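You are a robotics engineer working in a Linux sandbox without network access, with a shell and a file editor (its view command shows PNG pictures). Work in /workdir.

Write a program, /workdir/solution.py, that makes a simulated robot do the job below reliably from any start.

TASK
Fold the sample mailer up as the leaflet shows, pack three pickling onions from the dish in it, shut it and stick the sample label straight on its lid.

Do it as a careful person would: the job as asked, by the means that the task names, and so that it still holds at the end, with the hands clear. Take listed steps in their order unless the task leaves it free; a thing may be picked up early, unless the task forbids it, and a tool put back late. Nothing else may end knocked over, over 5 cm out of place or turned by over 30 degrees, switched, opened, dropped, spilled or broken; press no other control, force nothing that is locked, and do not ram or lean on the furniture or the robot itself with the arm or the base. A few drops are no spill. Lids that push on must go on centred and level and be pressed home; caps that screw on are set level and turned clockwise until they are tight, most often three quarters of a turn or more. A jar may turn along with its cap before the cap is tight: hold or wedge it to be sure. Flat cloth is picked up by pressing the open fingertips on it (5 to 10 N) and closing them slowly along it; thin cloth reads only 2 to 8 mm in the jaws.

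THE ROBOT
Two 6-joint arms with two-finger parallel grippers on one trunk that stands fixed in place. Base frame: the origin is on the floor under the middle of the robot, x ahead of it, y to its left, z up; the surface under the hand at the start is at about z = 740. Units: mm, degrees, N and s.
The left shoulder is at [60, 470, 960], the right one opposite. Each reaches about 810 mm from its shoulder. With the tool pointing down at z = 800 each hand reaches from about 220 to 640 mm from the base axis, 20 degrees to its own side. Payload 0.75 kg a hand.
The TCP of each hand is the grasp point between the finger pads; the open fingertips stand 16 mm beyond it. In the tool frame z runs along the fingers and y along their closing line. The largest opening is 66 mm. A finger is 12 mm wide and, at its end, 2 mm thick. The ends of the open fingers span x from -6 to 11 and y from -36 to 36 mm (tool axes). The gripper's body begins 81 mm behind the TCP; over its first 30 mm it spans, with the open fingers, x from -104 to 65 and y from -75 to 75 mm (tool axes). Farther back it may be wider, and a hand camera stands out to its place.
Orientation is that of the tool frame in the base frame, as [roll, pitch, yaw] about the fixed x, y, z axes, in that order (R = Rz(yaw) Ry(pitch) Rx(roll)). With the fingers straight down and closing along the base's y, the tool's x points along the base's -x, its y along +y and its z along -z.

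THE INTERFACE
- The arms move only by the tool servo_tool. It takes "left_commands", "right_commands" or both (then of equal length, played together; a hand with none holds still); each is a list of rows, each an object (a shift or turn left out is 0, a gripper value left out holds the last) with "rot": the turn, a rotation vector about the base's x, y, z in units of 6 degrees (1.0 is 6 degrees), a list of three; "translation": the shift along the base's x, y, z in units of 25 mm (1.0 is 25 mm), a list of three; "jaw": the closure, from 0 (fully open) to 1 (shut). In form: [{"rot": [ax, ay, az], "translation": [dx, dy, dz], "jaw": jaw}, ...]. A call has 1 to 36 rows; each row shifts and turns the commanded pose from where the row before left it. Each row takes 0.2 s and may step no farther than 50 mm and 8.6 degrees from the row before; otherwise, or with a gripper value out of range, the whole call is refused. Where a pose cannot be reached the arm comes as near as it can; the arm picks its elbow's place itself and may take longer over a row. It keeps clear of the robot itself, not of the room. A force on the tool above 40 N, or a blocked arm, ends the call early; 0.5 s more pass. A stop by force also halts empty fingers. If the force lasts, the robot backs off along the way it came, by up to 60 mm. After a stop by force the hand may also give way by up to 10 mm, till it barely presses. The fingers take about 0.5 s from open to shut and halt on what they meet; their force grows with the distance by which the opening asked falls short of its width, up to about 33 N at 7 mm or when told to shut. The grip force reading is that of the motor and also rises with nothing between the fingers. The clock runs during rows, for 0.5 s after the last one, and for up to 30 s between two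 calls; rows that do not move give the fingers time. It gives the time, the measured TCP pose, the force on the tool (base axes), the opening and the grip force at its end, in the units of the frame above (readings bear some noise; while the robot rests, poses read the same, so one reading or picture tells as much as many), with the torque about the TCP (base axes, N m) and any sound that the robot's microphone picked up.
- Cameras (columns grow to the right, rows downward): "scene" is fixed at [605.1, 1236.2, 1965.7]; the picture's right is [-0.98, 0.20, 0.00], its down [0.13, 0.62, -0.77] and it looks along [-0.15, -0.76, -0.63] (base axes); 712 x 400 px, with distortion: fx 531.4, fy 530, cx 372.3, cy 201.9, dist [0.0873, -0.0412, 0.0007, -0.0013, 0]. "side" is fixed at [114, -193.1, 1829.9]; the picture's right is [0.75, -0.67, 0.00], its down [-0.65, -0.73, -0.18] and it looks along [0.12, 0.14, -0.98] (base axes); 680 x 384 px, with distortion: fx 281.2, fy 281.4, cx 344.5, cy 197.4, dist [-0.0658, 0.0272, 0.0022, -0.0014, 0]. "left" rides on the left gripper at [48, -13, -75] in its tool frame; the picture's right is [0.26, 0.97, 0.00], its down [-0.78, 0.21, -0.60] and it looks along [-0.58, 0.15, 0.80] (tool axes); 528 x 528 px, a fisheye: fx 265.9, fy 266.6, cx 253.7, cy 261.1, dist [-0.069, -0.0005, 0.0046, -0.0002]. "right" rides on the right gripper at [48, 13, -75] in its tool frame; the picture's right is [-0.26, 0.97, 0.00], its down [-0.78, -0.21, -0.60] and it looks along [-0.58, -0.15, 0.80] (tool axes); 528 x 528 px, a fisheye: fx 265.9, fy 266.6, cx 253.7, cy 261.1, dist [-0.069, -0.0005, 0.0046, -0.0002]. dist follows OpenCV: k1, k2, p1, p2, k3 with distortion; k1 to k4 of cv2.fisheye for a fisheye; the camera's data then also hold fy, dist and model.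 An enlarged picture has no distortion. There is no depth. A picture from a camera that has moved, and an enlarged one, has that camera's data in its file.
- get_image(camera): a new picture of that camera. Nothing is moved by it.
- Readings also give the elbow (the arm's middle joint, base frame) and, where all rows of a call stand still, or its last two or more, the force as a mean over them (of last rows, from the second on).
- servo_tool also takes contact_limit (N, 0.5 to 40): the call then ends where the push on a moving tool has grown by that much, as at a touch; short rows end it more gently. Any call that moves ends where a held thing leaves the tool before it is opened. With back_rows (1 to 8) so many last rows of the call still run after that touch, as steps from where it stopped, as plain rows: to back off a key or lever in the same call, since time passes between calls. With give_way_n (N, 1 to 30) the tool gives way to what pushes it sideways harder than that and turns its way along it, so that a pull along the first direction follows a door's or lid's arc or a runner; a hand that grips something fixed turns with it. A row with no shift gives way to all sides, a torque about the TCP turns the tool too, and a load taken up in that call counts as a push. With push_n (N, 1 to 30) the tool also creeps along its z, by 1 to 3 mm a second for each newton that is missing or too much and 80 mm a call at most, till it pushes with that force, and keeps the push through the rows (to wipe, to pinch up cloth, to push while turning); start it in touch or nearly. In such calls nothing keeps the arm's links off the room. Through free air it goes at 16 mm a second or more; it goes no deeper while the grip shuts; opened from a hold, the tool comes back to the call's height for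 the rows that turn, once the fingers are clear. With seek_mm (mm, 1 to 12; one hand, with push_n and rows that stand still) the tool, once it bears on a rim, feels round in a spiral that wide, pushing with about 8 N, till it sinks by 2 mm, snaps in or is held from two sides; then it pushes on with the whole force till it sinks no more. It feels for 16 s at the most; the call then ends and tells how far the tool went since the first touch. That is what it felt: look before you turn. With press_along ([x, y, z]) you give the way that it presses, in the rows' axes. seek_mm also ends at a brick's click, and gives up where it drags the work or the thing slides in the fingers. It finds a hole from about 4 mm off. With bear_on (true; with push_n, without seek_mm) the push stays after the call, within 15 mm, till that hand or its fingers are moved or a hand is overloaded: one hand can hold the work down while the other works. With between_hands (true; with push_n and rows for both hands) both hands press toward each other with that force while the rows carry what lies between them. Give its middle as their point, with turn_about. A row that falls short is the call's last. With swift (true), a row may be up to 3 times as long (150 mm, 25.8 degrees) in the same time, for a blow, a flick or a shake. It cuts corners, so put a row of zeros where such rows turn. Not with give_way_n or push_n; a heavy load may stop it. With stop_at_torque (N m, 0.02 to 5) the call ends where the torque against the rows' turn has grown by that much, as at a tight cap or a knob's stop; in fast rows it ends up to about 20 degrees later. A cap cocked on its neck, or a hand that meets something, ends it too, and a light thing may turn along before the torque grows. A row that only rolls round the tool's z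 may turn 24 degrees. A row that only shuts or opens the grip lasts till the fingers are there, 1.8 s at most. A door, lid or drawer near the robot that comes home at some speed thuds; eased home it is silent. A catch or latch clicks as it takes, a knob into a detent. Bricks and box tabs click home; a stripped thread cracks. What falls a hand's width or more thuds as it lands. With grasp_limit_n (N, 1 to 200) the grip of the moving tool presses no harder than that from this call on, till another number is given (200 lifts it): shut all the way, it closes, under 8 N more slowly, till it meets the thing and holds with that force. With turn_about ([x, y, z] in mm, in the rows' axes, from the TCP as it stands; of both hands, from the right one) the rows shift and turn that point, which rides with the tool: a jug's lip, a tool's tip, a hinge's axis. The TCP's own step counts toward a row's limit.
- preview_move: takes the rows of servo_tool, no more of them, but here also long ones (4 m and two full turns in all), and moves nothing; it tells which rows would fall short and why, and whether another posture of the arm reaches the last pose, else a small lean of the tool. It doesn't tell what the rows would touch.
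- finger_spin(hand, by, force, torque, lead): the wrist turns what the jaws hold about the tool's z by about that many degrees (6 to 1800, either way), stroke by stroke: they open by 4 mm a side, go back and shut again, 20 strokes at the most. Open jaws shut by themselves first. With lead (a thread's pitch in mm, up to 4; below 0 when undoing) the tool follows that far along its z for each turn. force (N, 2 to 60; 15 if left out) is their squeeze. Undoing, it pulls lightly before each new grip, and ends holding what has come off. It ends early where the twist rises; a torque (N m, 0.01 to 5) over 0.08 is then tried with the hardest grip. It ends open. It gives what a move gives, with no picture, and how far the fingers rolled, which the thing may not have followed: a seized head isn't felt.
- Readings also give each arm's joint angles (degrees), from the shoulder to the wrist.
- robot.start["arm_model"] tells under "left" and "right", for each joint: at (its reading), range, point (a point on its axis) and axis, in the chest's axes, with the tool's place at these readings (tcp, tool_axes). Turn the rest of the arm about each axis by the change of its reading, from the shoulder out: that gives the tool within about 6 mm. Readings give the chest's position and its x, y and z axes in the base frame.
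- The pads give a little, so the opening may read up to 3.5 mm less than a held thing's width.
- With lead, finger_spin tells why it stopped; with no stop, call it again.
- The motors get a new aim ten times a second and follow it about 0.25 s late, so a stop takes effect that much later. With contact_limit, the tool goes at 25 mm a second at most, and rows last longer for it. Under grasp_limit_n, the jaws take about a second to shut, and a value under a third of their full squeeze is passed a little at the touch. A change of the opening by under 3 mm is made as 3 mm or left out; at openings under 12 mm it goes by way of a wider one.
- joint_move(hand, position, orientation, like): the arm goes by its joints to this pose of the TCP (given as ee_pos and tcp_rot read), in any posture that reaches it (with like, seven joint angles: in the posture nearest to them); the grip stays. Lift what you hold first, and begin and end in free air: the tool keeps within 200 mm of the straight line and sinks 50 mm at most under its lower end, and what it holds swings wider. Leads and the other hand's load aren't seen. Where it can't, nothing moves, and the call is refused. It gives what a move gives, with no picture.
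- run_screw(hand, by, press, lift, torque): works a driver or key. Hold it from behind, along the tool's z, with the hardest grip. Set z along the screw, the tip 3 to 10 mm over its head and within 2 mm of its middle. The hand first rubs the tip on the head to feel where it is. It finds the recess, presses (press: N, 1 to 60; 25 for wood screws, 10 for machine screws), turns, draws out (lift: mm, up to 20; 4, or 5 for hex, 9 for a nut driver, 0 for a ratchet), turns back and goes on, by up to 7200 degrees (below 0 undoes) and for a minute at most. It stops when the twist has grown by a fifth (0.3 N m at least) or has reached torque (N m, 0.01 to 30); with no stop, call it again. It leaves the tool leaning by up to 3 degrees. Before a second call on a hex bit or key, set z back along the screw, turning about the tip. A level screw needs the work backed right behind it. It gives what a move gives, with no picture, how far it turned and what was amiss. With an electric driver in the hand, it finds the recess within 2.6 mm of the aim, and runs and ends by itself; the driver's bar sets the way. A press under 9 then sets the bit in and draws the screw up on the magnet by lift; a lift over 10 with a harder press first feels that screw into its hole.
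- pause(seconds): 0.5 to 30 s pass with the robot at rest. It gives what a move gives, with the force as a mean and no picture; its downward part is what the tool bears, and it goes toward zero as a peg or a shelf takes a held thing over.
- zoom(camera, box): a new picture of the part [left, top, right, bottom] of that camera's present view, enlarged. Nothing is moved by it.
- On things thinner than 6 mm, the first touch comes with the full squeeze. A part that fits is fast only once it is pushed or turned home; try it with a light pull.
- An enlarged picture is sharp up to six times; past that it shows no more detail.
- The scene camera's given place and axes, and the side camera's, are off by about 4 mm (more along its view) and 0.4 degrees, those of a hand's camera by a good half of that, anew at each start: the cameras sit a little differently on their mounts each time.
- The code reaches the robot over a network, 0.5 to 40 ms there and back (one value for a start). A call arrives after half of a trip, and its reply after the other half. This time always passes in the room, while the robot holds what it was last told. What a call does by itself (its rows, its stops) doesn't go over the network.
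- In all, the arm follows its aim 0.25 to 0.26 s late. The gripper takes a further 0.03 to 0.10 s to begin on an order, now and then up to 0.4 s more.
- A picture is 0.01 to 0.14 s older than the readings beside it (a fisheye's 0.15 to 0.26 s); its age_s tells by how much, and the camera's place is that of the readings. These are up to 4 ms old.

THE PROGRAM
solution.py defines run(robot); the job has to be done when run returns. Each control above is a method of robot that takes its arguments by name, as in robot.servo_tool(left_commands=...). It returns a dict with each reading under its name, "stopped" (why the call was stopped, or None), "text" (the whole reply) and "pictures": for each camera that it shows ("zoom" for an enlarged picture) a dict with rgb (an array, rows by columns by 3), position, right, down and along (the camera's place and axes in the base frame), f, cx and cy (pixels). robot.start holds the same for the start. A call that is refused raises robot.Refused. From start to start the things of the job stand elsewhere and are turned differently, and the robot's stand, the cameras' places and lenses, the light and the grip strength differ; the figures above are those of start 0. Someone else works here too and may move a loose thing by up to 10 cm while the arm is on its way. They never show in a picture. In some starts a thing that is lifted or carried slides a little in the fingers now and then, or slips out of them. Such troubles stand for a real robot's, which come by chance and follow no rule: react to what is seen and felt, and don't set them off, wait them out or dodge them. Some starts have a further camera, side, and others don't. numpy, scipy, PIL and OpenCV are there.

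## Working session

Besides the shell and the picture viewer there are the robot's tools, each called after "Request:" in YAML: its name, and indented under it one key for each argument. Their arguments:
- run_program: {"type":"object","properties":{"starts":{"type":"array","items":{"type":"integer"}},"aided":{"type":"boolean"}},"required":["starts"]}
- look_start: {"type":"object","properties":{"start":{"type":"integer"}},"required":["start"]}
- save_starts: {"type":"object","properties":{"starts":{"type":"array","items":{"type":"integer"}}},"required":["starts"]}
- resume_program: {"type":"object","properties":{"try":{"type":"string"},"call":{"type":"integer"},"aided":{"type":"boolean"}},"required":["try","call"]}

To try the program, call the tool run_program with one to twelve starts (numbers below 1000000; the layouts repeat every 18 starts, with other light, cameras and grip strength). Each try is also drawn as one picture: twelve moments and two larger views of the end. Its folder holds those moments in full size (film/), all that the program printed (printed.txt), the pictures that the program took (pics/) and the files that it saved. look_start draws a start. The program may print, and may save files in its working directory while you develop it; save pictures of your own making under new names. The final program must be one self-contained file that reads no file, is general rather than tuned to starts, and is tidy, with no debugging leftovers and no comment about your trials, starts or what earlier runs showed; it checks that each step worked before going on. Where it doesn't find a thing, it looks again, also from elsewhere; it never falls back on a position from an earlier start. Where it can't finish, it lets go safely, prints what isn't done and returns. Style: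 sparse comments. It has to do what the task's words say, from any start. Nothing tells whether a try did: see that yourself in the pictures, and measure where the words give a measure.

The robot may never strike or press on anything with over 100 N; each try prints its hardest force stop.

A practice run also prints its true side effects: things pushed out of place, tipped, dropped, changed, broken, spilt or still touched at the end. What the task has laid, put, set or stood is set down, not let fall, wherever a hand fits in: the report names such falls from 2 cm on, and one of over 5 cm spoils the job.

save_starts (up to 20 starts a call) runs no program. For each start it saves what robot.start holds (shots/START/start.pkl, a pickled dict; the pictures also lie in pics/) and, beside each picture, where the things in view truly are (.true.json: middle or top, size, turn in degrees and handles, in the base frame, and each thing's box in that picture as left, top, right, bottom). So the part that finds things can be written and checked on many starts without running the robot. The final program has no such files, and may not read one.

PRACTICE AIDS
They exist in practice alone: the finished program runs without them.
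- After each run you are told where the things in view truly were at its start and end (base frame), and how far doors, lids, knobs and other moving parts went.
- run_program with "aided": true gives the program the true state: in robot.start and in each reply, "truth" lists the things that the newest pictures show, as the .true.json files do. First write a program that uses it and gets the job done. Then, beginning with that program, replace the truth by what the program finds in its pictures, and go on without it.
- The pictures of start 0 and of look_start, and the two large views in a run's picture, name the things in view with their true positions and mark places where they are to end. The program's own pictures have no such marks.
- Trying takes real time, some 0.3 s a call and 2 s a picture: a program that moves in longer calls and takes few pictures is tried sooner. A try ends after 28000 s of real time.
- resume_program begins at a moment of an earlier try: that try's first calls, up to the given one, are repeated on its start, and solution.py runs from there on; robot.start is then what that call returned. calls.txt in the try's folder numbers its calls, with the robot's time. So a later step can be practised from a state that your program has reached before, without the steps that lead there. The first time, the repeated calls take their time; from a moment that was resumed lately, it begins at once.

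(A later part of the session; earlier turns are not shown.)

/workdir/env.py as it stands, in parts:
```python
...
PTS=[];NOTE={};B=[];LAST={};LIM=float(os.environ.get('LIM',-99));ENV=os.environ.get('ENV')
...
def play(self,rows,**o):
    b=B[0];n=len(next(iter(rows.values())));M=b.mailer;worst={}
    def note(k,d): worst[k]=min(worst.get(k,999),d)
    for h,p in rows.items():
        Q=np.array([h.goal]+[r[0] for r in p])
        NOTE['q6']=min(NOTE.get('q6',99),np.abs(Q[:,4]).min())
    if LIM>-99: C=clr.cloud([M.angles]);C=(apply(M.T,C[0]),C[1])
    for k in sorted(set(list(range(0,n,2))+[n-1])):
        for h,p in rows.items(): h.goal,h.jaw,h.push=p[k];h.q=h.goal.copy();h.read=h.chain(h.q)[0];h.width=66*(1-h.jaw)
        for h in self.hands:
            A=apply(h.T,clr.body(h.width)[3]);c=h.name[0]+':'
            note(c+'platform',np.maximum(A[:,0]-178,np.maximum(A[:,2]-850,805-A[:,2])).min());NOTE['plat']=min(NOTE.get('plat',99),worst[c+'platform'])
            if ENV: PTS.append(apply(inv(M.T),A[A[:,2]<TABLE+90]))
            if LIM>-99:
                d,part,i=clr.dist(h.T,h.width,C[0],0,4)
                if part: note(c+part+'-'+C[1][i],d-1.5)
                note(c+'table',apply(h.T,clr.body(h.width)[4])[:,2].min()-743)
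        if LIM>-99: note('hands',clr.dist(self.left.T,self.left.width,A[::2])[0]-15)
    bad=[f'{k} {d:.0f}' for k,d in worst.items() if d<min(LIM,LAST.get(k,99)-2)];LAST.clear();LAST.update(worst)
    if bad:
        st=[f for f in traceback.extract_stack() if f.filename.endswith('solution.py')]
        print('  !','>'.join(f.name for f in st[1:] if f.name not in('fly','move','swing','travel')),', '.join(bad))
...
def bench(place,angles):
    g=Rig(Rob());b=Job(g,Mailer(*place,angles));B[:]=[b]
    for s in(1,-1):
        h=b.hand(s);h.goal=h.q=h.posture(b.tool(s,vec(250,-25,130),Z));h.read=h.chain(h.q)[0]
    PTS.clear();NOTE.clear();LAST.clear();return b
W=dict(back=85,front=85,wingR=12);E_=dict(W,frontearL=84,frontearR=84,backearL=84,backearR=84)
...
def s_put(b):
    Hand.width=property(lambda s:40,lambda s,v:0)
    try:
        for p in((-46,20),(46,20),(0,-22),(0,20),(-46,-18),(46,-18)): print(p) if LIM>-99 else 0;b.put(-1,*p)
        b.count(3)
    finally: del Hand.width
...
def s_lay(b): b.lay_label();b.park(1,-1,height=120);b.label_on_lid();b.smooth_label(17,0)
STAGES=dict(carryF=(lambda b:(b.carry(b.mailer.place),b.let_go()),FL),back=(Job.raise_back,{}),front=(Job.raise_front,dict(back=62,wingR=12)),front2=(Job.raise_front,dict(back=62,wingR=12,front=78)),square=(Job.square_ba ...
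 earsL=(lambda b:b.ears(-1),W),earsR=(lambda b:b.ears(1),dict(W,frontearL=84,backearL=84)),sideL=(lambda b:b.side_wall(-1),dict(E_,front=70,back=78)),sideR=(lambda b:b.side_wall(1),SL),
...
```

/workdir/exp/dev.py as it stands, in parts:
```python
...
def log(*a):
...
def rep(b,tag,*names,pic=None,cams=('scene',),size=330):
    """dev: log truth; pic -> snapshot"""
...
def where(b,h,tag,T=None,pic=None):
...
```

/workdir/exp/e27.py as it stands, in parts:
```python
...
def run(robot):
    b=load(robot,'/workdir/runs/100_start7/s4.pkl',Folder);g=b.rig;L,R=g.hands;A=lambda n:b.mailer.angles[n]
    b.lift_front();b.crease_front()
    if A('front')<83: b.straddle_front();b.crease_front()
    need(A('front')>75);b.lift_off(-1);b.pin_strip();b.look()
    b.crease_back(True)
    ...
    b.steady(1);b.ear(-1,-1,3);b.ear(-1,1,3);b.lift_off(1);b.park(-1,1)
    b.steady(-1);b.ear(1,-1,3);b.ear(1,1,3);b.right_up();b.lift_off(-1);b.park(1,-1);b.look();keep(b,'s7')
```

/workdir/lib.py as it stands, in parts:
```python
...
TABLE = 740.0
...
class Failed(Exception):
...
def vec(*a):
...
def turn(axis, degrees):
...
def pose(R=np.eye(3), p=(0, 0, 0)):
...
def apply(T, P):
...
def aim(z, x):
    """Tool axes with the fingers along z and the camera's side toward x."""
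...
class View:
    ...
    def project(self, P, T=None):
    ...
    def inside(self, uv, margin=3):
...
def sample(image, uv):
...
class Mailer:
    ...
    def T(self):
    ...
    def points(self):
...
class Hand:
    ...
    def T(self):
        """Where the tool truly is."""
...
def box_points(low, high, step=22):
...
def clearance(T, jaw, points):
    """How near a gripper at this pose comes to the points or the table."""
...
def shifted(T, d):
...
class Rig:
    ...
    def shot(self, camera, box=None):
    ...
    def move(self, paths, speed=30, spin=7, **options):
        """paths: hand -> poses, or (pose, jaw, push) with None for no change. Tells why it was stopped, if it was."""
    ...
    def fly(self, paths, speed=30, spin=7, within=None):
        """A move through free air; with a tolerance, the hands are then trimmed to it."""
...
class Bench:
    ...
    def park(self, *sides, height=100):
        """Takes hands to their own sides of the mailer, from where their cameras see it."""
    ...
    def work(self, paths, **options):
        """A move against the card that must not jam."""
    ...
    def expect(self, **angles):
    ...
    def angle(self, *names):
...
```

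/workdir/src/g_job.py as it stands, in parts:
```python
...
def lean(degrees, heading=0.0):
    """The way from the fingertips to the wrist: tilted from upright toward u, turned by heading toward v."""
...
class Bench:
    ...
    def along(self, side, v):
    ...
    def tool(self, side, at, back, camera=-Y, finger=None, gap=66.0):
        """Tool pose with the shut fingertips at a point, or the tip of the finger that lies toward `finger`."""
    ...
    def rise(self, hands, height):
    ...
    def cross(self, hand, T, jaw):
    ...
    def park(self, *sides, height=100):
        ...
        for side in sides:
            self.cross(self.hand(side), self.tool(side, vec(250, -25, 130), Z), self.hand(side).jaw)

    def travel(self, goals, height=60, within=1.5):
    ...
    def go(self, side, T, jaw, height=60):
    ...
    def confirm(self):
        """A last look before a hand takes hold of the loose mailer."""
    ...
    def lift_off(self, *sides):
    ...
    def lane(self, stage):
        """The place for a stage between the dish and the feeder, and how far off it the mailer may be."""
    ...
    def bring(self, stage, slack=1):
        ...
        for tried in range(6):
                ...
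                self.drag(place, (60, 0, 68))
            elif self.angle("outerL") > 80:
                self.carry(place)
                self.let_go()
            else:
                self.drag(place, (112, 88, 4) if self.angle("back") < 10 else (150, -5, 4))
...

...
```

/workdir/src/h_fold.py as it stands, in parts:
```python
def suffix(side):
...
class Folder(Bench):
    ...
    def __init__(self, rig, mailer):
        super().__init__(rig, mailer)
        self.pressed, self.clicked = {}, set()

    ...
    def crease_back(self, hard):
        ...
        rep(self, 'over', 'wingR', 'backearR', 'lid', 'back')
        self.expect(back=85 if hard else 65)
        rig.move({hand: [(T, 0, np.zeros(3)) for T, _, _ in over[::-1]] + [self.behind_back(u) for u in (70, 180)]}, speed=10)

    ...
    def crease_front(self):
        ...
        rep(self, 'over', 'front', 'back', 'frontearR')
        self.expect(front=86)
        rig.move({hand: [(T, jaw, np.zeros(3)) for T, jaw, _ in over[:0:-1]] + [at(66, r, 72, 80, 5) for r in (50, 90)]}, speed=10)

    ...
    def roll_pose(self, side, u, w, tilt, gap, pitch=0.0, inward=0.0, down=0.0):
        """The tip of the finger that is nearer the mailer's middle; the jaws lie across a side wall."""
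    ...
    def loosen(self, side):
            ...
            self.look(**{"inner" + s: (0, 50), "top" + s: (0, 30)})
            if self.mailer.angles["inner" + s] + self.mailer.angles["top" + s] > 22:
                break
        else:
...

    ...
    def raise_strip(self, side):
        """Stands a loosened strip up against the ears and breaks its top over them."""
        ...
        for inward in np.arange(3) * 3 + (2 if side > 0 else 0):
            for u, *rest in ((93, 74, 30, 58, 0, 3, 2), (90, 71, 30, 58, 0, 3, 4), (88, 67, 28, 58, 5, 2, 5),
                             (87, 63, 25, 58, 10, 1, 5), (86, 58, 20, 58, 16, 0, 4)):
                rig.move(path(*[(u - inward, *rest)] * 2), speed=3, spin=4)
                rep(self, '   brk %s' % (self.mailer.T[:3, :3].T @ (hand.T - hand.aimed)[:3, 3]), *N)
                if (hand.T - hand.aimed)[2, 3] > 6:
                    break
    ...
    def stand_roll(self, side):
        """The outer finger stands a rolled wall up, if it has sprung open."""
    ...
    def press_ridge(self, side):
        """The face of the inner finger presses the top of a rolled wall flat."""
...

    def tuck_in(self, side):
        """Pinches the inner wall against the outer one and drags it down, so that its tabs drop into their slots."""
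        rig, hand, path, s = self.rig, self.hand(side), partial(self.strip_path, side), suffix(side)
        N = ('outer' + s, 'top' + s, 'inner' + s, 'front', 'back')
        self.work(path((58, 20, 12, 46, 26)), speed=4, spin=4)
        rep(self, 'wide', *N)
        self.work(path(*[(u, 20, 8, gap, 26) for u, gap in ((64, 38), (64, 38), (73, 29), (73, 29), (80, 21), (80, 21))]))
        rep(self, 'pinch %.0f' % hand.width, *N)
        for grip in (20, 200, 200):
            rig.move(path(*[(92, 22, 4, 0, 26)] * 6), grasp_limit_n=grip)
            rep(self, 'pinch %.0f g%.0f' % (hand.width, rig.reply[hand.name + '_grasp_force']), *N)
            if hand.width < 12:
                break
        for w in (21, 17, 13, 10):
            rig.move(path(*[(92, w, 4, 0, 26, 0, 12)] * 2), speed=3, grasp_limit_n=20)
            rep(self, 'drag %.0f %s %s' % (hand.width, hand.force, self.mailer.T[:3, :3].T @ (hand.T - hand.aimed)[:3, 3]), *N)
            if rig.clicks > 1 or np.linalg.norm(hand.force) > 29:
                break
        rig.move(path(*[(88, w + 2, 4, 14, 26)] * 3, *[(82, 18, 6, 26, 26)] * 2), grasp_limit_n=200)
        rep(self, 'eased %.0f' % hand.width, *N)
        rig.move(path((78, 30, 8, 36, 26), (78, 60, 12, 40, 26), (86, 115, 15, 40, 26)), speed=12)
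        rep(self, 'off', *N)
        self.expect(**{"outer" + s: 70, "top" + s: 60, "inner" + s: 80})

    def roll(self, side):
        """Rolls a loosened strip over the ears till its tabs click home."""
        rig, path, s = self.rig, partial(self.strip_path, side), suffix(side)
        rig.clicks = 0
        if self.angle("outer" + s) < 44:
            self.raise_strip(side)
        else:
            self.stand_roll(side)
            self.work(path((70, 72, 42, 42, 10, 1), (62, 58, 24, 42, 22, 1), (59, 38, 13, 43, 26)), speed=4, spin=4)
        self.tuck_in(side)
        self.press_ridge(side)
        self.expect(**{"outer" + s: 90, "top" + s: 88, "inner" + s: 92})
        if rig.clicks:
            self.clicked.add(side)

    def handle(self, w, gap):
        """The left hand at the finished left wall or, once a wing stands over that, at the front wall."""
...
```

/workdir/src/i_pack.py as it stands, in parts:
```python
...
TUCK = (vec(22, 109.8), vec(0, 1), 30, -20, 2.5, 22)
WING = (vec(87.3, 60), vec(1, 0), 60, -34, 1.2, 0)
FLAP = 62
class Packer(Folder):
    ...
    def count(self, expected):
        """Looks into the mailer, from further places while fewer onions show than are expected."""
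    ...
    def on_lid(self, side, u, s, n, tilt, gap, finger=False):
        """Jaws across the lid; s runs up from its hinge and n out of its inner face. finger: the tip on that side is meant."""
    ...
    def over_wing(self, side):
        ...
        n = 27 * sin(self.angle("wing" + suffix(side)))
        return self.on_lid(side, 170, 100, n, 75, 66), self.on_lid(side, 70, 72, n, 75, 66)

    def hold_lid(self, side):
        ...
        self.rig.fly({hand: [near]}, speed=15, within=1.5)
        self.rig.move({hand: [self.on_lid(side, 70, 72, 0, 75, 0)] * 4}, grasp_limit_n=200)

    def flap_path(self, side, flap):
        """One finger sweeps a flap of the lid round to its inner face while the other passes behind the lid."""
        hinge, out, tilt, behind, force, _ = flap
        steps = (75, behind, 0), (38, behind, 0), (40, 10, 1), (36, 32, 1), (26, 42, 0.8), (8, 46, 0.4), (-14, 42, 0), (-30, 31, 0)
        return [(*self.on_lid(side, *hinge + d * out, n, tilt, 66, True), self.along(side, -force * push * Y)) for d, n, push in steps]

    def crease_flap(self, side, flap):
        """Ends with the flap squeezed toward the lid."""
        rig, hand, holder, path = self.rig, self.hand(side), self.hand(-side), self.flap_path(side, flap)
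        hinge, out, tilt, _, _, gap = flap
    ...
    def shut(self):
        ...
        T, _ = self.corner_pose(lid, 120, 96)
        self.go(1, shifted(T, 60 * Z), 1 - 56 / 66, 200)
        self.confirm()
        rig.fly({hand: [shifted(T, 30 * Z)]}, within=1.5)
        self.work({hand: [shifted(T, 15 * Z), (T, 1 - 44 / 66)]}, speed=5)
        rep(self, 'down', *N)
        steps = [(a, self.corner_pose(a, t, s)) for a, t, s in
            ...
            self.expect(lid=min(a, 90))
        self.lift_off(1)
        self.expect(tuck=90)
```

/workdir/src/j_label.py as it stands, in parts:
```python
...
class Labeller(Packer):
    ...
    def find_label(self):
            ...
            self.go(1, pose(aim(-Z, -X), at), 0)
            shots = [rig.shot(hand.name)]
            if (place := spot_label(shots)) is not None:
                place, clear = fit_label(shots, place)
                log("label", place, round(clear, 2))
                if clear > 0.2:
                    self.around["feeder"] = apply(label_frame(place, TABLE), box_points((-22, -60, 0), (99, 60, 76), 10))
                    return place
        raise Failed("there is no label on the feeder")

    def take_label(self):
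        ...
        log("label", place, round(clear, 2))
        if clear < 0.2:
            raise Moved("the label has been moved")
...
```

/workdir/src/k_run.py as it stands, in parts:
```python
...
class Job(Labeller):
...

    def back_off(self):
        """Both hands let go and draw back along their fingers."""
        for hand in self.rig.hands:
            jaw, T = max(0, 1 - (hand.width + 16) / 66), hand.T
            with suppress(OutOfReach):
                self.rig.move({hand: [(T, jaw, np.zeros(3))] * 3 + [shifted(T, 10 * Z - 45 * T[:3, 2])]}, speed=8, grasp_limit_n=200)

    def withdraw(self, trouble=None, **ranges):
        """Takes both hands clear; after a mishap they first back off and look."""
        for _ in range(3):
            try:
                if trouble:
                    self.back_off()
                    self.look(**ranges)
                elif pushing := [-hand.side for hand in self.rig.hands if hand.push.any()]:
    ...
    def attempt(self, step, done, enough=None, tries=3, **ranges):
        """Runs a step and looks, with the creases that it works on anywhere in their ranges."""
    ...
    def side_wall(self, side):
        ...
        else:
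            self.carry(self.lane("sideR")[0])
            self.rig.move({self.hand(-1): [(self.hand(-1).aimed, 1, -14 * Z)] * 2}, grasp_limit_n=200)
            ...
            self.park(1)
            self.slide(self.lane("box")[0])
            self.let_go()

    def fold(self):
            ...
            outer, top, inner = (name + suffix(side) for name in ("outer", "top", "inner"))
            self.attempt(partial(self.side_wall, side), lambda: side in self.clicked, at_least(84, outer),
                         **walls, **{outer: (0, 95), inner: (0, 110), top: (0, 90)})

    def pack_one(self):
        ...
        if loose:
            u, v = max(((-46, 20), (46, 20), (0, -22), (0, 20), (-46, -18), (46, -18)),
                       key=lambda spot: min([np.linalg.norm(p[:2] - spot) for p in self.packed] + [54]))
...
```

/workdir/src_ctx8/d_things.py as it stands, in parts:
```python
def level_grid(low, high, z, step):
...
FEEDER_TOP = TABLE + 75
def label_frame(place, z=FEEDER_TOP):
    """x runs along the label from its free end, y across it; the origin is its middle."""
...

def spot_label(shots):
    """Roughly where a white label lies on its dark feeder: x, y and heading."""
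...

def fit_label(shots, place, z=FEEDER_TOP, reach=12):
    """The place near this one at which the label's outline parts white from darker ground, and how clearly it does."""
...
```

```bash
cd /workdir; for d in runs/12[0-2]_* runs/11[7-9]_*; do echo -n "$(basename $d): "; grep "^label" $d/log.txt | cut -c7- | tr '\n' ' '; echo; done; ls runs/122_start122/pics | tail -60 | head -30 | tr '\n' ' '
```

```text
120_start88: 
121_start88: [ 325.3 -439.3   24. ] 0.8 [ 325.2 -439.4   24. ] 0.8 
122_start108: [ 309.  -436.7   27. ] 0.7 
122_start109: [ 304.6 -375.    16.4] 0.8 [ 303.  -385.7   11.9] 0.8 [ 303.6 -386.4   11.9] 0.8 
122_start111: [ 289.3 -422.     8. ] 0.8 
122_start112: [ 312.  -435.3    5.7] 0.8 
122_start113: [ 281.  -431.    37.6] 0.9 
122_start114: [ 312.6 -413.7    1.3] 0.8 
122_start115: [ 343.9 -423.    21. ] 0.7 [ 344.3 -423.3   21.3] 0.7 [ 343.8 -423.3   21.3] 0.6 
122_start116: [ 303.4 -395.3  -22.6] 0.8 [ 303.7 -395.   -22. ] 0.8 [ 303.7 -394.7  -22.2] 0.8 
122_start118: [ 269.7 -357.3   -2.6] 0.8 [ 269.7 -357.3   -2.6] 0.8 [ 271.  -359.8   -2.9] 0.8 
122_start120: [ 269.3 -411.7  -18.1] 0.9 [ 269.  -412.   -18.3] 0.9 [ 269.2 -411.6  -18.2] 0.9 
122_start122: [ 324.  -319.     3.6] 0.8 [ 352.8 -229.3    3.3] 0.3 [ 350.  -220.     4.1] 0.2 [ 324.3 -319.     3.4] 0.8 [ 324.8 -320.2    3.6] 0.7 
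122_start123: [ 316.3 -434.6   37.4] 0.8 
117_start19: [ 304.4 -374.6   16.3] 1.0 
117_start31: [ 253.8 -447.7   -4. ] 1.0 
117_start40: [ 309.6 -436.7    5.3] 0.8 
117_start63: [ 544.  -526.7  -46.8] 0.1 [ 444.7 -210.4   26.7] 0.2 [ 398.7 -197.    22.7] 0.1 
117_start7: [ 342. -424.   21.] 0.8 
117_start88: [ 545.2 -293.4   40.8] 0.1 [ 547.4 -440.3  -46.8] 0.0 [ 324. -439.   24.] 0.9 
118_start40: 
119_start18: [ 308.7 -436.    27.3] 0.8 
119_start20: [ 328.3 -400.3  -17. ] 0.8 
119_start29: [ 256.8 -364.1  -18.1] 1.0 
119_start31: [ 254.4 -448.3   -4.2] 1.0 
119_start41: [ 279.  -429.3   37.4] 0.9 
119_start53: [ 314.3 -377.3  -33.3] 0.9 
119_start63: [ 398.6 -405.4  -22.7] 0.9 
119_start88: [ 325.3 -439.7   24. ] 0.8 
897_zoom.json 897_zoom.png 898_left.json 898_left.png 899_right.json 899_right.png 908_left.json 908_left.png 911_zoom.json 911_zoom.png 912_zoom.json 912_zoom.png 913_left.json 913_left.png 914_right.json 914_right.png 917_left.json 917_left.png 918_scene.json 918_scene.png 919_side.json 919_side.png 923_left.json 923_left.png 924_left.json 924_left.png 934_zoom.json 934_zoom.png 935_zoom.json 935_zoom.png 
```

```bash
cd /workdir; cp -r src src_ctx9; python3 - <<'E'
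import re
def sub(f,a,b,n=1):
    s=open('src/'+f).read()
    assert s.count(a)>=1,(f,a)
    if n==1: assert s.count(a)==1,(f,a,s.count(a))
    open('src/'+f,'w').write(s.replace(a,b))
s=open('src/d_things.py').read()
i=s.index('def spot_label');j=s.index('def fit_label')
s=s[:i]+'''def spot_labels(shot):
    """The likeliest places of a white label on its dark feeder: x, y and heading."""
    grid = level_grid((120, -600), (560, -180), FEEDER_TOP, 3.0)
    cells = np.mgrid[-110:111:3, -110:111:3, 0:1].reshape(3, -1).T
    uv, headings, scores = shot.project(grid), range(-60, 61, 6), []
    light, shown = sample(shot.light, uv), shot.inside(uv)
    shade = np.where(shown, np.clip(light / np.percentile(light[shown], 85), 0.4, 0.8) * 5 - 3, 0)
    for heading in headings:
        a, b, _ = (cells @ turn(Z, heading)).T.reshape(3, 74, 74)
        white = (np.abs(a) < 42) & (np.abs(b) < 27)
        dark = (a > -15) & (a < 90) & (np.abs(b) < 55) & ((a > 48) | (np.abs(b) > 33))
        scores.append(np.minimum(cv2.filter2D(shade, -1, white / white.sum()), cv2.filter2D(shade, -1, -1.0 * dark / dark.sum())))
    scores, places = np.array(scores), []
    for _ in range(4):
        k, i, j = np.unravel_index(scores.argmax(), scores.shape)
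        places.append(vec(*grid[i, j, :2], headings[k]))
        scores[:, np.linalg.norm(grid - grid[i, j], axis=2) < 30] = -1
    return places


'''+s[j:]
open('src/d_things.py','w').write(s)
sub('j_label.py','''            shots = [rig.shot(hand.name)]
            if (place := spot_label(shots)) is not None:
                place, clear = fit_label(shots, place)
                log("label", place, round(clear, 2))
                if clear > 0.2:
                    self.around["feeder"] = apply(label_frame(place, TABLE), box_points((-22, -60, 0), (99, 60, 76), 10))
                    return place
''','''            shot = rig.shot(hand.name)
            place, clear = max((fit_label([shot], guess) for guess in spot_labels(shot)), key=lambda found: found[1])
            log("label", place, round(clear, 2))
            if clear > 0.45:
                self.around["feeder"] = apply(label_frame(place, TABLE), box_points((-22, -60, 0), (99, 60, 76), 10))
                return place
''')
sub('j_label.py','if clear < 0.2:','if clear < 0.35:')

# side walls
sub('h_fold.py','self.pressed, self.clicked = {}, set()','self.pressed, self.rolled, self.clicked = {}, set(), set()')
sub('h_fold.py','["top" + s] > 22:','["top" + s] > 15:')
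sub('h_fold.py','''            for u, *rest in ((93, 74, 30, 58, 0, 3, 2), (90, 71, 30, 58, 0, 3, 4), (88, 67, 28, 58, 5, 2, 5),
                             (87, 63, 25, 58, 10, 1, 5), (86, 58, 20, 58, 16, 0, 4)):
                rig.move(path(*[(u - inward, *rest)] * 2), speed=3, spin=4)''','''            for u, w, *rest in ((93, 74, 30, 58, 0, 3, 2), (90, 71, 30, 58, 0, 3, 4), (88, 67, 28, 58, 5, 2, 5),
                                (87, 63, 25, 58, 10, 1, 5), (86, 58, 20, 58, 16, 0, 4)):
                rig.move(path(*[(u - inward, w, *rest)] * 2), speed=3, spin=4)''')
sub('h_fold.py','if (hand.T - hand.aimed)[2, 3] > 6:','if (hand.T - hand.aimed)[2, 3] > max(7.5, 70.5 - w):')
s=open('src/h_fold.py').read()
i=s.index('    def tuck_in');j=s.index('    def handle')
s=s[:i]+'''    def tuck_in(self, side):
        """Pinches the inner wall against the outer one and drags it down, so that its tabs drop into their slots."""
        rig, hand, path, s = self.rig, self.hand(side), partial(self.strip_path, side), suffix(side)
        N = ('outer' + s, 'top' + s, 'inner' + s, 'front', 'back')
        self.work(path((58, 20, 12, 46, 26)), speed=4, spin=4)
        rep(self, 'wide', *N)
        self.work(path(*[(u, 20, 8, gap, 26) for u, gap in ((64, 38), (64, 38), (73, 29), (73, 29), (80, 21), (80, 21))]))
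        rep(self, 'pinch %.0f' % hand.width, *N)
        if not 7 < hand.width < 32:
            raise Failed("a side wall has not rolled over")
        self.rolled.add(side)
        for grip in (20, 200, 200):
            rig.move(path(*[(92, 22, 4, 0, 26)] * 6), grasp_limit_n=grip)
            rep(self, 'pinch %.1f g%.0f' % (hand.width, rig.reply[hand.name + '_grasp_force']), *N)
            if hand.width < 9.6:
                break
        for w in (21, 17, 13, 10):
            if hand.width > 15 or rig.clicks > 1 or np.linalg.norm(hand.force) > 29:
                break
            rig.move(path(*[(92, w, 4, 0, 26, 0, 12)] * 2), speed=3, grasp_limit_n=20)
            rep(self, 'drag %.1f %s %s' % (hand.width, hand.force, self.mailer.T[:3, :3].T @ (hand.T - hand.aimed)[:3, 3]), *N)
        w = hand.T[2, 3] - self.roll_pose(side, 92, 0, 4, 0, 26)[0][2, 3]
        rig.move(path(*[(88, w, 4, 14, 26)] * 3, *[(82, 18, 6, 26, 26)] * 2), grasp_limit_n=200)
        rep(self, 'eased %.0f' % hand.width, *N)

    def roll(self, side):
        """Rolls a loosened strip over the ears till its tabs click home."""
        rig, path, s = self.rig, partial(self.strip_path, side), suffix(side)
        N = ('outer' + s, 'top' + s, 'inner' + s, 'front', 'back')
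        rig.clicks = 0
        if side in self.rolled:
            self.stand_roll(side)
            self.work(path((70, 72, 42, 42, 10, 1), (62, 58, 24, 42, 22, 1), (59, 38, 13, 43, 26)), speed=4, spin=4)
        else:
            self.raise_strip(side)
        for _ in range(3):
            if rig.clicks < 2:
                self.tuck_in(side)
        rig.move(path((78, 30, 8, 36, 26), (78, 60, 12, 40, 26), (86, 115, 15, 40, 26)), speed=12)
        rep(self, 'off', *N)
        self.expect(**{"outer" + s: 50, "top" + s: 55, "inner" + s: 55})
        if rig.clicks:
            self.clicked.add(side)
            self.expect(**{"outer" + s: 90, "top" + s: 90, "inner" + s: 90})
            self.press_ridge(side)

'''+s[j:]
open('src/h_fold.py','w').write(s)
sub('k_run.py','''            self.attempt(partial(self.side_wall, side), lambda: side in self.clicked, at_least(84, outer),
                         **walls, **{outer: (0, 95), inner: (0, 110), top: (0, 90)})''','''            self.attempt(partial(self.side_wall, side), lambda: side in self.clicked and self.angle(outer) > 72, tries=4,
                         **walls, **{outer: (0, 95), inner: (0, 110), top: (0, 90)})''')
sub('k_run.py','(0, -22), (0, 20)','(0, -8), (0, 20)')
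sub('h_fold.py','self.expect(front=86)','self.expect(front=83, frontearL=-18, frontearR=-18)')
sub('h_fold.py','''        self.expect(back=85 if hard else 65)
''','''        self.expect(**{"back": 85, "backearL": -20, "backearR": -20} if hard else {"back": 60})
''')
# flaps
sub('i_pack.py','self.on_lid(side, 170, 100, n, 75, 66), self.on_lid(side, 70, 72, n, 75, 66)','self.on_lid(side, 170, 100, n, 75, 66), self.on_lid(side, 56, 72, n, 75, 66)')
sub('i_pack.py','self.on_lid(side, 70, 72, 0, 75, 0)','self.on_lid(side, 56, 72, 0, 75, 0)')
E
grep -n "clicks" src/*.py; grep -h "HEARD" runs/1[12]*/log.txt | sort | uniq -c
```

```text
src/f_rig.py:11:        self.reply, self.clicks = robot.start, 0
src/f_rig.py:16:        self.clicks += str(reply.get("heard")).count("click")
src/h_fold.py:291:            if hand.width > 15 or rig.clicks > 1 or np.linalg.norm(hand.force) > 29:
src/h_fold.py:303:        rig.clicks = 0
src/h_fold.py:310:            if rig.clicks < 2:
src/h_fold.py:315:        if rig.clicks:
     29 HEARD click, click
```

```bash
cd /workdir; cat > ed.py <<'E'
def sub(f,a,b,n=1):
    s=open('/workdir/src/'+f).read()
    assert s.count(a)>=1,(f,a)
    if n==1: assert s.count(a)==1,(f,a,s.count(a))
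    open('/workdir/src/'+f,'w').write(s.replace(a,b))
def cut(f,a,b,new):
    s=open('/workdir/src/'+f).read()
    i=s.index(a);j=s.index(b,i) if b else len(s)
    open('/workdir/src/'+f,'w').write(s[:i]+new+s[j:])
E
python3 - <<'E'
from ed import *
sub('h_fold.py','''        if not 7 < hand.width < 32:
            raise Failed("a side wall has not rolled over")
        self.rolled.add(side)
        for grip in (20, 200, 200):
            rig.move(path(*[(92, 22, 4, 0, 26)] * 6), grasp_limit_n=grip)
            rep(self, 'pinch %.1f g%.0f' % (hand.width, rig.reply[hand.name + '_grasp_force']), *N)
            if hand.width < 9.6:
                break
''','''        for grip in (20, 200, 200):
            if 9.6 < hand.width < 32:
                rig.move(path(*[(92, 22, 4, 0, 26)] * 6), grasp_limit_n=grip)
                rep(self, 'pinch %.1f g%.0f' % (hand.width, rig.reply[hand.name + '_grasp_force']), *N)
        if not 6 < hand.width < 32:
            self.rolled.discard(side)
            raise Failed("a side wall has not rolled over")
        self.rolled.add(side)
''')
cut('h_fold.py','    def handle',None,'''    def handle(self, side, w, gap):
        """A hand at its finished side wall or, once a wing stands over that, at the front wall."""
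        if self.angle("wing" + suffix(side)) < 45:
            return self.roll_pose(side, 94 - gap / 2, w, 0, gap, 26)[:2]
        return self.tool(side, vec(45, -56.5 - (w - 30) / 3, w + 18), turn(X, 20) @ Z, X), 1 - gap / 66

    def carry(self, side, place):
        """Pinches a wall and slides the mailer to a place."""
        rig, hand = self.rig, self.hand(side)
        self.go(side, *self.handle(side, 90, 40), 110)
        self.confirm()
        rig.fly({hand: [self.handle(side, 30, 40)]}, within=1.5)
        rig.move({hand: [self.handle(side, 30, 4)] * 5}, grasp_limit_n=15)
        self.slide(side, place)

    def slide(self, side, place):
        self.mailer.place = place
        self.rig.fly({self.hand(side): [self.handle(side, 30, 4)]}, speed=15, within=1.5)

    def let_go(self, side):
        rig, hand = self.rig, self.hand(side)
        rig.move({hand: [(hand.aimed, None, np.zeros(3))] + [self.handle(side, 30, 40)] * 3}, grasp_limit_n=200)
        rig.fly({hand: [self.handle(side, 95, 40)]})
''')
sub('g_job.py','''            elif self.angle("outerL") > 80:
                self.carry(place)
                self.let_go()
''','''            elif self.clicked:
                side = 1 if 1 in self.clicked and self.mailer.place[1] < -45 else -1
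                self.carry(side, place)
                self.let_go(side)
''')
sub('k_run.py','self.carry(self.lane("sideR")[0])','self.carry(-1, self.lane("sideR")[0])')
sub('k_run.py','''self.slide(self.lane("box")[0])
            self.let_go()''','''self.slide(-1, self.lane("box")[0])
            self.let_go(-1)''')
sub('g_job.py','''            self.cross(self.hand(side), self.tool(side, vec(250, -25, 130), Z), self.hand(side).jaw)
''','''            mirror = vec(1, -side, 1)
            at = vec(np.clip(self.mailer.place[0] - 75, 280, 330), np.clip(-side * self.mailer.place[1] + 235, 160, 320), TABLE + 145)
            self.cross(self.hand(side), pose(aim(-lean(28, 90) * mirror, -X), at * mirror), self.hand(side).jaw)
''')
cut('k_run.py','    def back_off','    def withdraw','''    def back_off(self):
        """Both hands let go and draw back along their fingers till these are clear of the card."""
        card = self.mailer.points()
        for hand in self.rig.hands:
            jaw, T = max(0, 1 - (hand.width + 16) / 66), hand.T
            ways = [shifted(T, 10 * Z - far * T[:3, 2]) for far in (30, 50, 70, 90, 110)]
            with suppress(OutOfReach):
                self.rig.move({hand: [(T, jaw, np.zeros(3))] * 3}, grasp_limit_n=200)
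                for way in ways:
                    self.rig.move({hand: [way]}, speed=10)
                    if clearance(way, jaw, card) > 12:
                        break

''')
sub('i_pack.py','''        self.go(1, shifted(T, 60 * Z), 1 - 56 / 66, 200)
        self.confirm()
        rig.fly({hand: [shifted(T, 30 * Z)]}, within=1.5)
        self.work({hand: [shifted(T, 15 * Z), (T, 1 - 44 / 66)]}, speed=5)
''','''        out = self.along(1, turn(X, lid) @ Z)
        self.go(1, shifted(T, 60 * out), 1 - 56 / 66, 200)
        self.confirm()
        rig.fly({hand: [shifted(T, 30 * out)]}, within=1.5)
        self.work({hand: [shifted(T, 15 * out), (T, 1 - 44 / 66)]}, speed=5)
''')
sub('i_pack.py','''        self.lift_off(1)
        self.expect(tuck=90)
''','''        self.rise([hand], 190)
        self.expect(tuck=90)
''')
sub('i_pack.py','''    def flap_path(self, side, flap):''','''    def flap_path(self, side, flap, further=0):''')
sub('i_pack.py','''(40, 10, 1), (36, 32, 1), (26, 42, 0.8), (8, 46, 0.4), (-14, 42, 0), (-30, 31, 0)
''','''(40, 10, 1), (36, 32, 1), (26, 42 + further, 0.8), (8, 46 + further, 0.4), (-14, 42, 0), (-30, 31, 0)
''')
sub('i_pack.py','''    def crease_flap(self, side, flap):
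        """Ends with the flap squeezed toward the lid."""
        rig, hand, holder, path = self.rig, self.hand(side), self.hand(-side), self.flap_path(side, flap)''','''    def crease_flap(self, side, flap, further):
        """Ends with the flap squeezed toward the lid. further allows for a mailer that twists away in the other hand."""
        rig, hand, holder, path = self.rig, self.hand(side), self.hand(-side), self.flap_path(side, flap, further)''')
sub('i_pack.py','''        for _ in range(3):
            self.crease_flap(side, WING)''','''        for further in (0, 8, 15):
            self.crease_flap(side, WING, further)''')
sub('i_pack.py','''        for _ in range(3):
            if self.angle("tuck") < FLAP:
                self.crease_flap(side, TUCK)''','''        for further in (0, 8, 15):
            if self.angle("tuck") < FLAP:
                self.crease_flap(side, TUCK, further)''')
E
sed -i 's/b.carry(b.mailer.place),b.let_go()/b.carry(-1,b.mailer.place),b.let_go(-1),b.park(-1),b.carry(1,b.mailer.place),b.let_go(1)/; s/(0,-22),(0,20)/(0,-8),(0,20)/' env.py; sed -n '70,200p' env.py; ./mk.sh exp/dev.py exp/e37.py
```

```text
    for s in(-1,1):
        for hgt in(22,50,79):
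            Q=P[(P[:,2]<hgt)&(s*P[:,0]>215)]
            if len(Q): print('   ',s,hgt,' '.join(f'{v}:{(s*Q[(Q[:,1]>=v)&(Q[:,1]<v+50),0]).max():.0f}' for v in range(-200,300,50) if ((Q[:,1]>=v)&(Q[:,1]<v+50)).any()))
LANE=dict(carryF='box',lid2="box",curlL='sideL',curlR='sideR',front2='front',square='front',walls='earsR',put='box',lid='box',lay='shut')
if __name__=='__main__':
    for name in [a for a in sys.argv[2:]] or STAGES:
        x,(lo,hi),_,_=ROOM[LANE.get(name,name)]
        if sys.argv[1]=='mid':
            print(name,trial(name,(x,(lo+hi)/2,-90)));ENV and envelope()
        else: print(f'{name:7}',' '.join(f'{trial(name,(x+dx,y,-90+a)):11}' for y in(lo-5,hi+5) for dx in(-10,10) for a in(-4,4)),flush=True)
```

```bash
cd /workdir; sed -i 's/^    for s in(1,-1):\n        h=b.hand//' env.py; python3 - <<'E'
s=open('/workdir/env.py').read()
s=s.replace("    PTS.clear();NOTE.clear();LAST.clear();return b","    b.park(1,-1)\n    if angles.get('outerL',0)>80: b.clicked.add(-1)\n    if angles.get('outerR',0)>80: b.clicked.add(1)\n    b.rolled={s for s in(1,-1) if angles.get('inner'+suffix(s),0)>70}\n    PTS.clear();NOTE.clear();LAST.clear();return b")
s=s.replace("h.width=66*(1-h.jaw)\n        for h in self.hands:","h.width=max(66*(1-h.jaw),9)\n        for h in self.hands:")
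s=s.replace("    b=B[0];n=","    b=B[0];b.rig.clicks=2*(traceback.extract_stack()[-3].name=='tuck_in' and 'grasp_limit_n' in o and o['grasp_limit_n']==200) or b.rig.clicks;n=")
open('/workdir/env.py','w').write(s)
E
(LIM=4 timeout 500 python3 env.py mid 2>&1 | cut -c1-170) 
```

```text
carryF 25/37
back 16/16
  ! lift_front>pin_base>hold>land l:cam-lid 3
front 26/18
  ! pin_base>hold>land l:cam-lid 3
front2 43/26
  ! crease_back r:rail-wingR -16
square 84/39
earsL 19/19
  ! ear r:lump-wingR 3
earsR 19/20
  ! right_up l:cam-innerL 3
sideL 21/18
sideR 83/22
curlL 73/9
curlR 78/12
(-46, 20)
(46, 20)
(0, -8)
(0, 20)
(-46, -18)
(46, -18)
put 46/37
  ! crease_lid>crease_flap>work r:rail-tuck -1
  ! crease_lid>crease_flap>work r:rail-tuck -6
lid 87/37
lid2 87/37
shut 46/20
lay 23/24
```

```bash
cd /workdir; (timeout 570 python3 env.py corners back front sideL carryF shut > /tmp/c1.txt 2>&1 &  timeout 570 python3 env.py corners sideR put lid earsR > /tmp/c2.txt 2>&1; wait); cat /tmp/c1.txt /tmp/c2.txt | cut -c1-150
```

```text
back    15/13       -1/6        Xlift_backL 18/7        15/24       -1/20       35/25       Xlift_backR
front   1/25        35/25       Xlift_fronL 55/27       1/12        26/10       19/14       48/12      
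sideL   19/18       7/22        34/20       22/24       19/13       7/12        34/13       22/14      
carryF  17/36       17/36       30/38       30/38       17/37       17/37       30/39       30/39      
shut    38/22       42/16       51/22       55/15       38/25       42/19       51/25       55/19      
sideR   71/15       79/17       84/17       86/17       71/25       76/27       84/25       85/29      
put     37/36       37/36       53/38       XputL       37/34       37/37       53/34       53/39      
lid     76/36       74/36       89/38       89/38       76/37       75/37       89/39       Xfold_flapR
earsR   0/26        25/28       14/25       45/28       0/12        25/17       14/12       45/17      
```

Request:
run_program:
  starts: [108,111,113,114,120,123,110,117,119,121,124,125]
  aided: true

```text
start 108: the program ran to its end; ended at 1313 s after 1121 calls; force stops 3, the hardest at 40 N; side effects: none; picture: runs/123_start108/film.png
truly, at the start (base frame, mm): sample mailer middle [288.0, 24.0, 741.0], turned -59.0 degrees; pickling onion middle [442.0, 295.0, 763.0], turned -97.0 degrees; sample mailer inside top [292.0, 27.0, 743.0], turned -59.0 degrees; pickling onion middle [291.0, 313.0, 764.0], turned -97.0 degrees; pickling onion middle [366.0, 299.0, 765.0], turned -97.0 degrees; sample label middle [315.0, -438.0, 815.0], turned -63.0 degrees; sample mailer right outer wall middle [356.0, -88.0, 741.0], turned to -0.0 degrees (shut 90.0, open 0.0); sample mailer right wall top middle [374.0, -119.0, 741.0], turned to 0.0 degrees (shut 90.0, open 0.0); sample mailer right back ear middle [425.0, -33.0, 741.0], turned to 0.0 degrees (shut 90.0, open 0.0); sample mailer right front ear middle [275.0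, -124.0, 741.0], turned to -0.0 degrees (shut 90.0, open 0.0); sample mailer right inner wall middle [392.0, -149.0, 741.0], turned to 0.0 degrees (shut 90.0, open 0.0); sample mailer back wall middle [365.0, 70.0, 741.0], turned to -0.0 degrees (shut 90.0, open 0.0); sample mailer front wall middle [212.0, -21.0, 741.0], turned to 0.0 degrees (shut 90.0, open 0.0); sample mailer left lid wing middle [382.0, 211.0, 741.0], turned to 0.0 degrees (shut 90.0, open 0.0); dish middle [366.0, 304.0, 749.0], turned -97.0 degrees; sample mailer left back ear middle [301.0, 172.0, 741.0], turned to 0.0 degrees (shut 90.0, open 0.0)
truly, at the end (base frame, mm): sample mailer middle [571.0, -72.0, 798.0], turned -64.0 degrees; pickling onion middle [339.0, -30.0, 758.0], turned 97.0 degrees; sample mailer inside top [569.0, -72.0, 802.0], turned -64.0 degrees; pickling onion middle [374.0, -115.0, 764.0], turned -96.0 degrees; pickling onion middle [346.0, -71.0, 759.0], turned -85.0 degrees; sample label middle [315.0, -438.0, 815.0], turned -63.0 degrees; label feeder middle [349.0, -420.0, 777.0], turned -63.0 degrees; dish middle [366.0, 304.0, 749.0], turned -97.0 degrees; sample mailer tuck flap middle [399.0, -157.0, 798.0], turned to -19.9 degrees (shut 90.0, open 0.0); sample mailer left lid wing middle [419.0, -23.0, 828.0], turned to -0.9 degrees (shut 90.0, open 0.0); sample mailer right lid wing middle [519.0, -221.0, 826.0], turned to 4.4 degrees (shut 90.0, open 0.0); sample mailer left wall top middle [470.0, -15.0, 798.0], turned to 89.0 degrees (shut 90.0, open 0.0); sample mailer left outer wall middle [497.0, 2.0, 798.0], turned to 89.6 degrees (shut 90.0, open 0.0); sample mailer left inner wall middle [500.0, -4.0, 798.0], turned to 90.3 degrees (shut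 90.0, open 0.0); sample mailer lid middle [469.0, -122.0, 828.0], turned to 26.3 degrees (shut 90.0, open 0.0); sample mailer right wall top middle [555.0, -186.0, 798.0], turned to 92.7 degrees (shut 90.0, open 0.0)
truly, parts that move: sample mailer right outer wall turns from 90 (shut) to 0 (open) degrees: -0 at the start, -0.4 to 90.4 on the way, 89.6 at the end; sample mailer right wall top turns from 90 (shut) to 0 (open) degrees: 0 at the start, 0 to 99.7 on the way, 92.7 at the end; sample mailer right back ear turns from 90 (shut) to 0 (open) degrees: 0 at the start, -44.5 to 158.3 on the way, 89.5 at the end; sample mailer right front ear turns from 90 (shut) to 0 (open) degrees: -0 at the start, -41.1 to 165.1 on the way, 89.5 at the end; sample mailer right inner wall turns from 90 (shut) to 0 (open) degrees: 0 at the start, 0 to 109.2 on the way, 86.6 at the end; sample mailer back wall turns from 90 (shut) to 0 (open) degrees: -0 at the start, -0 to 103.6 on the way, 91.2 at the end; sample mailer front wall turns from 90 (shut) to 0 (open) degrees: 0 at the start, 0 to 151.9 on the way, 90.3 at the end; sample mailer left lid wing turns from 90 (shut) to 0 (open) degrees: 0 at the start, -5.8 to 2.8 on the way, -0.9 at the end
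Not done: shutting the lid, sticking on the label (the mailer has been moved).

start 111: the program ran to its end; ended at 1258 s after 1030 calls; force stops 0; side effects: none; picture: runs/123_start111/film.png
truly, at the start (base frame, mm): sample mailer middle [292.0, -5.0, 741.0], turned -128.0 degrees; pickling onion middle [365.0, 387.0, 763.0], turned 42.0 degrees; sample mailer inside top [295.0, -7.0, 743.0], turned -128.0 degrees; pickling onion middle [420.0, 334.0, 765.0], turned 42.0 degrees; pickling onion middle [467.0, 274.0, 764.0], turned 42.0 degrees; sample label middle [290.0, -420.0, 815.0], turned -82.0 degrees; sample mailer back wall middle [363.0, -59.0, 741.0], turned to -0.0 degrees (shut 90.0, open 0.0); sample mailer front wall middle [222.0, 50.0, 741.0], turned to 0.0 degrees (shut 90.0, open 0.0); sample mailer right outer wall middle [212.0, -108.0, 741.0], turned to -0.0 degrees (shut 90.0, open 0.0); dish middle [416.0, 330.0, 749.0], turned 42.0 degrees; sample mailer right back ear middle [288.0, -153.0, 741.0], turned to 0.0 degrees (shut 90.0, open 0.0); sample mailer right front ear middle [149.0, -46.0, 741.0], turned to -0.0 degrees (shut 90.0, open 0.0); sample mailer right wall top middle [190.0, -136.0, 741.0], turned to 0.0 degrees (shut 90.0, open 0.0); sample mailer left outer wall middle [373.0, 99.0, 741.0], turned to -0.0 degrees (shut 90.0, open 0.0); sample mailer left back ear middle [435.0, 36.0, 741.0], turned to 0.0 degrees (shut 90.0, open 0.0); sample mailer lid middle [432.0, -113.0, 741.0], turned to -0.0 degrees (shut 90.0, open 0.0)
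truly, at the end (base frame, mm): sample mailer middle [385.0, -14.0, 741.0], turned -87.0 degrees; pickling onion middle [374.0, 35.0, 763.0], turned -160.0 degrees; sample mailer inside top [389.0, -14.0, 743.0], turned -87.0 degrees; pickling onion middle [388.0, -78.0, 760.0], turned -165.0 degrees; pickling onion middle [354.0, -35.0, 762.0], turned -153.0 degrees; sample label middle [396.0, -32.0, 807.0], turned -87.0 degrees; sample mailer left wall top middle [380.0, 81.0, 807.0], turned to 88.5 degrees (shut 90.0, open 0.0); sample mailer right wall top middle [390.0, -109.0, 807.0], turned to 89.8 degrees (shut 90.0, open 0.0); sample mailer left front ear middle [348.0, 79.0, 773.0], turned to 89.5 degrees (shut 90.0, open 0.0); sample mailer left outer wall middle [380.0, 84.0, 774.0], turned to 89.6 degrees (shut 90.0, open 0.0); label feeder middle [327.0, -414.0, 777.0], turned -82.0 degrees; sample mailer left inner wall middle [380.0, 77.0, 775.0], turned to 90.9 degrees (shut 90.0, open 0.0); sample mailer left lid wing middle [382.0, 72.0, 780.0], turned to 90.8 degrees (shut 90.0, open 0.0); sample mailer right outer wall middle [390.0, -113.0, 774.0], turned to 89.6 degrees (shut 90.0, open 0.0); sample mailer right inner wall middle [390.0, -106.0, 775.0], turned to 89.5 degrees (shut 90.0, open 0.0); sample mailer right lid wing middle [391.0, -101.0, 780.0], turned to 90.0 degrees (shut 90.0, open 0.0)
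truly, parts that move: sample mailer back wall turns from 90 (shut) to 0 (open) degrees: -0 at the start, -0 to 103.7 on the way, 91.2 at the end; sample mailer front wall turns from 90 (shut) to 0 (open) degrees: 0 at the start, 0 to 153.1 on the way, 89.2 at the end; sample mailer right outer wall turns from 90 (shut) to 0 (open) degrees: -0 at the start, -1.5 to 90.4 on the way, 89.6 at the end; sample mailer right back ear turns from 90 (shut) to 0 (open) degrees: 0 at the start, -41.4 to 160 on the way, 89.5 at the end; sample mailer right front ear turns from 90 (shut) to 0 (open) degrees: -0 at the start, -45.9 to 159.6 on the way, 89.5 at the end; sample mailer right wall top turns from 90 (shut) to 0 (open) degrees: 0 at the start, 0 to 99.8 on the way, 89.8 at the end; sample mailer left outer wall turns from 90 (shut) to 0 (open) degrees: -0 at the start, -0.1 to 90.4 on the way, 89.6 at the end; sample mailer left back ear turns from 90 (shut) to 0 (open) degrees: 0 at the start, -41.4 to 164.1 on the way, 89.5 at the end

start 113: the program ran to its end; ended at 1313 s after 1096 calls; force stops 1, the hardest at 40 N; side effects: none; picture: runs/123_start113/film.png
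truly, at the start (base frame, mm): sample mailer middle [247.0, 22.0, 741.0], turned -97.0 degrees; pickling onion middle [288.0, 322.0, 764.0], turned -112.0 degrees; sample mailer inside top [251.0, 21.0, 743.0], turned -97.0 degrees; pickling onion middle [428.0, 264.0, 763.0], turned -112.0 degrees; pickling onion middle [356.0, 289.0, 765.0], turned -112.0 degrees; sample label middle [278.0, -434.0, 815.0], turned -52.0 degrees; dish middle [358.0, 293.0, 749.0], turned -112.0 degrees; sample mailer left inner wall middle [273.0, 222.0, 741.0], turned to 0.0 degrees (shut 90.0, open 0.0); sample mailer left wall top middle [268.0, 187.0, 741.0], turned to 0.0 degrees (shut 90.0, open 0.0); sample mailer left back ear middle [349.0, 129.0, 741.0], turned to 0.0 degrees (shut 90.0, open 0.0); sample mailer right back ear middle [319.0, -109.0, 741.0], turned to 0.0 degrees (shut 90.0, open 0.0); sample mailer right outer wall middle [230.0, -108.0, 741.0], turned to -0.0 degrees (shut 90.0, open 0.0); sample mailer left outer wall middle [264.0, 151.0, 741.0], turned to -0.0 degrees (shut 90.0, open 0.0); sample mailer back wall middle [336.0, 10.0, 741.0], turned to -0.0 degrees (shut 90.0, open 0.0); sample mailer right wall top middle [226.0, -144.0, 741.0], turned to 0.0 degrees (shut 90.0, open 0.0); sample mailer left lid wing middle [436.0, 109.0, 741.0], turned to 0.0 degrees (shut 90.0, open 0.0)
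truly, at the end (base frame, mm): sample mailer middle [383.0, -28.0, 741.0], turned -87.0 degrees; pickling onion middle [366.0, 30.0, 760.0], turned 165.0 degrees; sample mailer inside top [387.0, -27.0, 743.0], turned -87.0 degrees; pickling onion middle [406.0, -86.0, 764.0], turned -176.0 degrees; pickling onion middle [403.0, -25.0, 763.0], turned -180.0 degrees; sample label middle [392.0, -43.0, 806.0], turned -87.0 degrees; dish middle [358.0, 294.0, 749.0], turned -112.0 degrees; label feeder middle [308.0, -411.0, 777.0], turned -52.0 degrees; sample mailer left wall top middle [378.0, 68.0, 806.0], turned to 92.5 degrees (shut 90.0, open 0.0); sample mailer left front ear middle [347.0, 66.0, 773.0], turned to 89.5 degrees (shut 90.0, open 0.0); sample mailer right wall top middle [388.0, -123.0, 806.0], turned to 91.9 degrees (shut 90.0, open 0.0); sample mailer left outer wall middle [378.0, 71.0, 774.0], turned to 89.6 degrees (shut 90.0, open 0.0); sample mailer left inner wall middle [379.0, 64.0, 774.0], turned to 86.9 degrees (shut 90.0, open 0.0); sample mailer left lid wing middle [380.0, 58.0, 780.0], turned to 92.9 degrees (shut 90.0, open 0.0); sample mailer right outer wall middle [388.0, -126.0, 774.0], turned to 89.6 degrees (shut 90.0, open 0.0); sample mailer right inner wall middle [388.0, -119.0, 774.0], turned to 87.5 degrees (shut 90.0, open 0.0)
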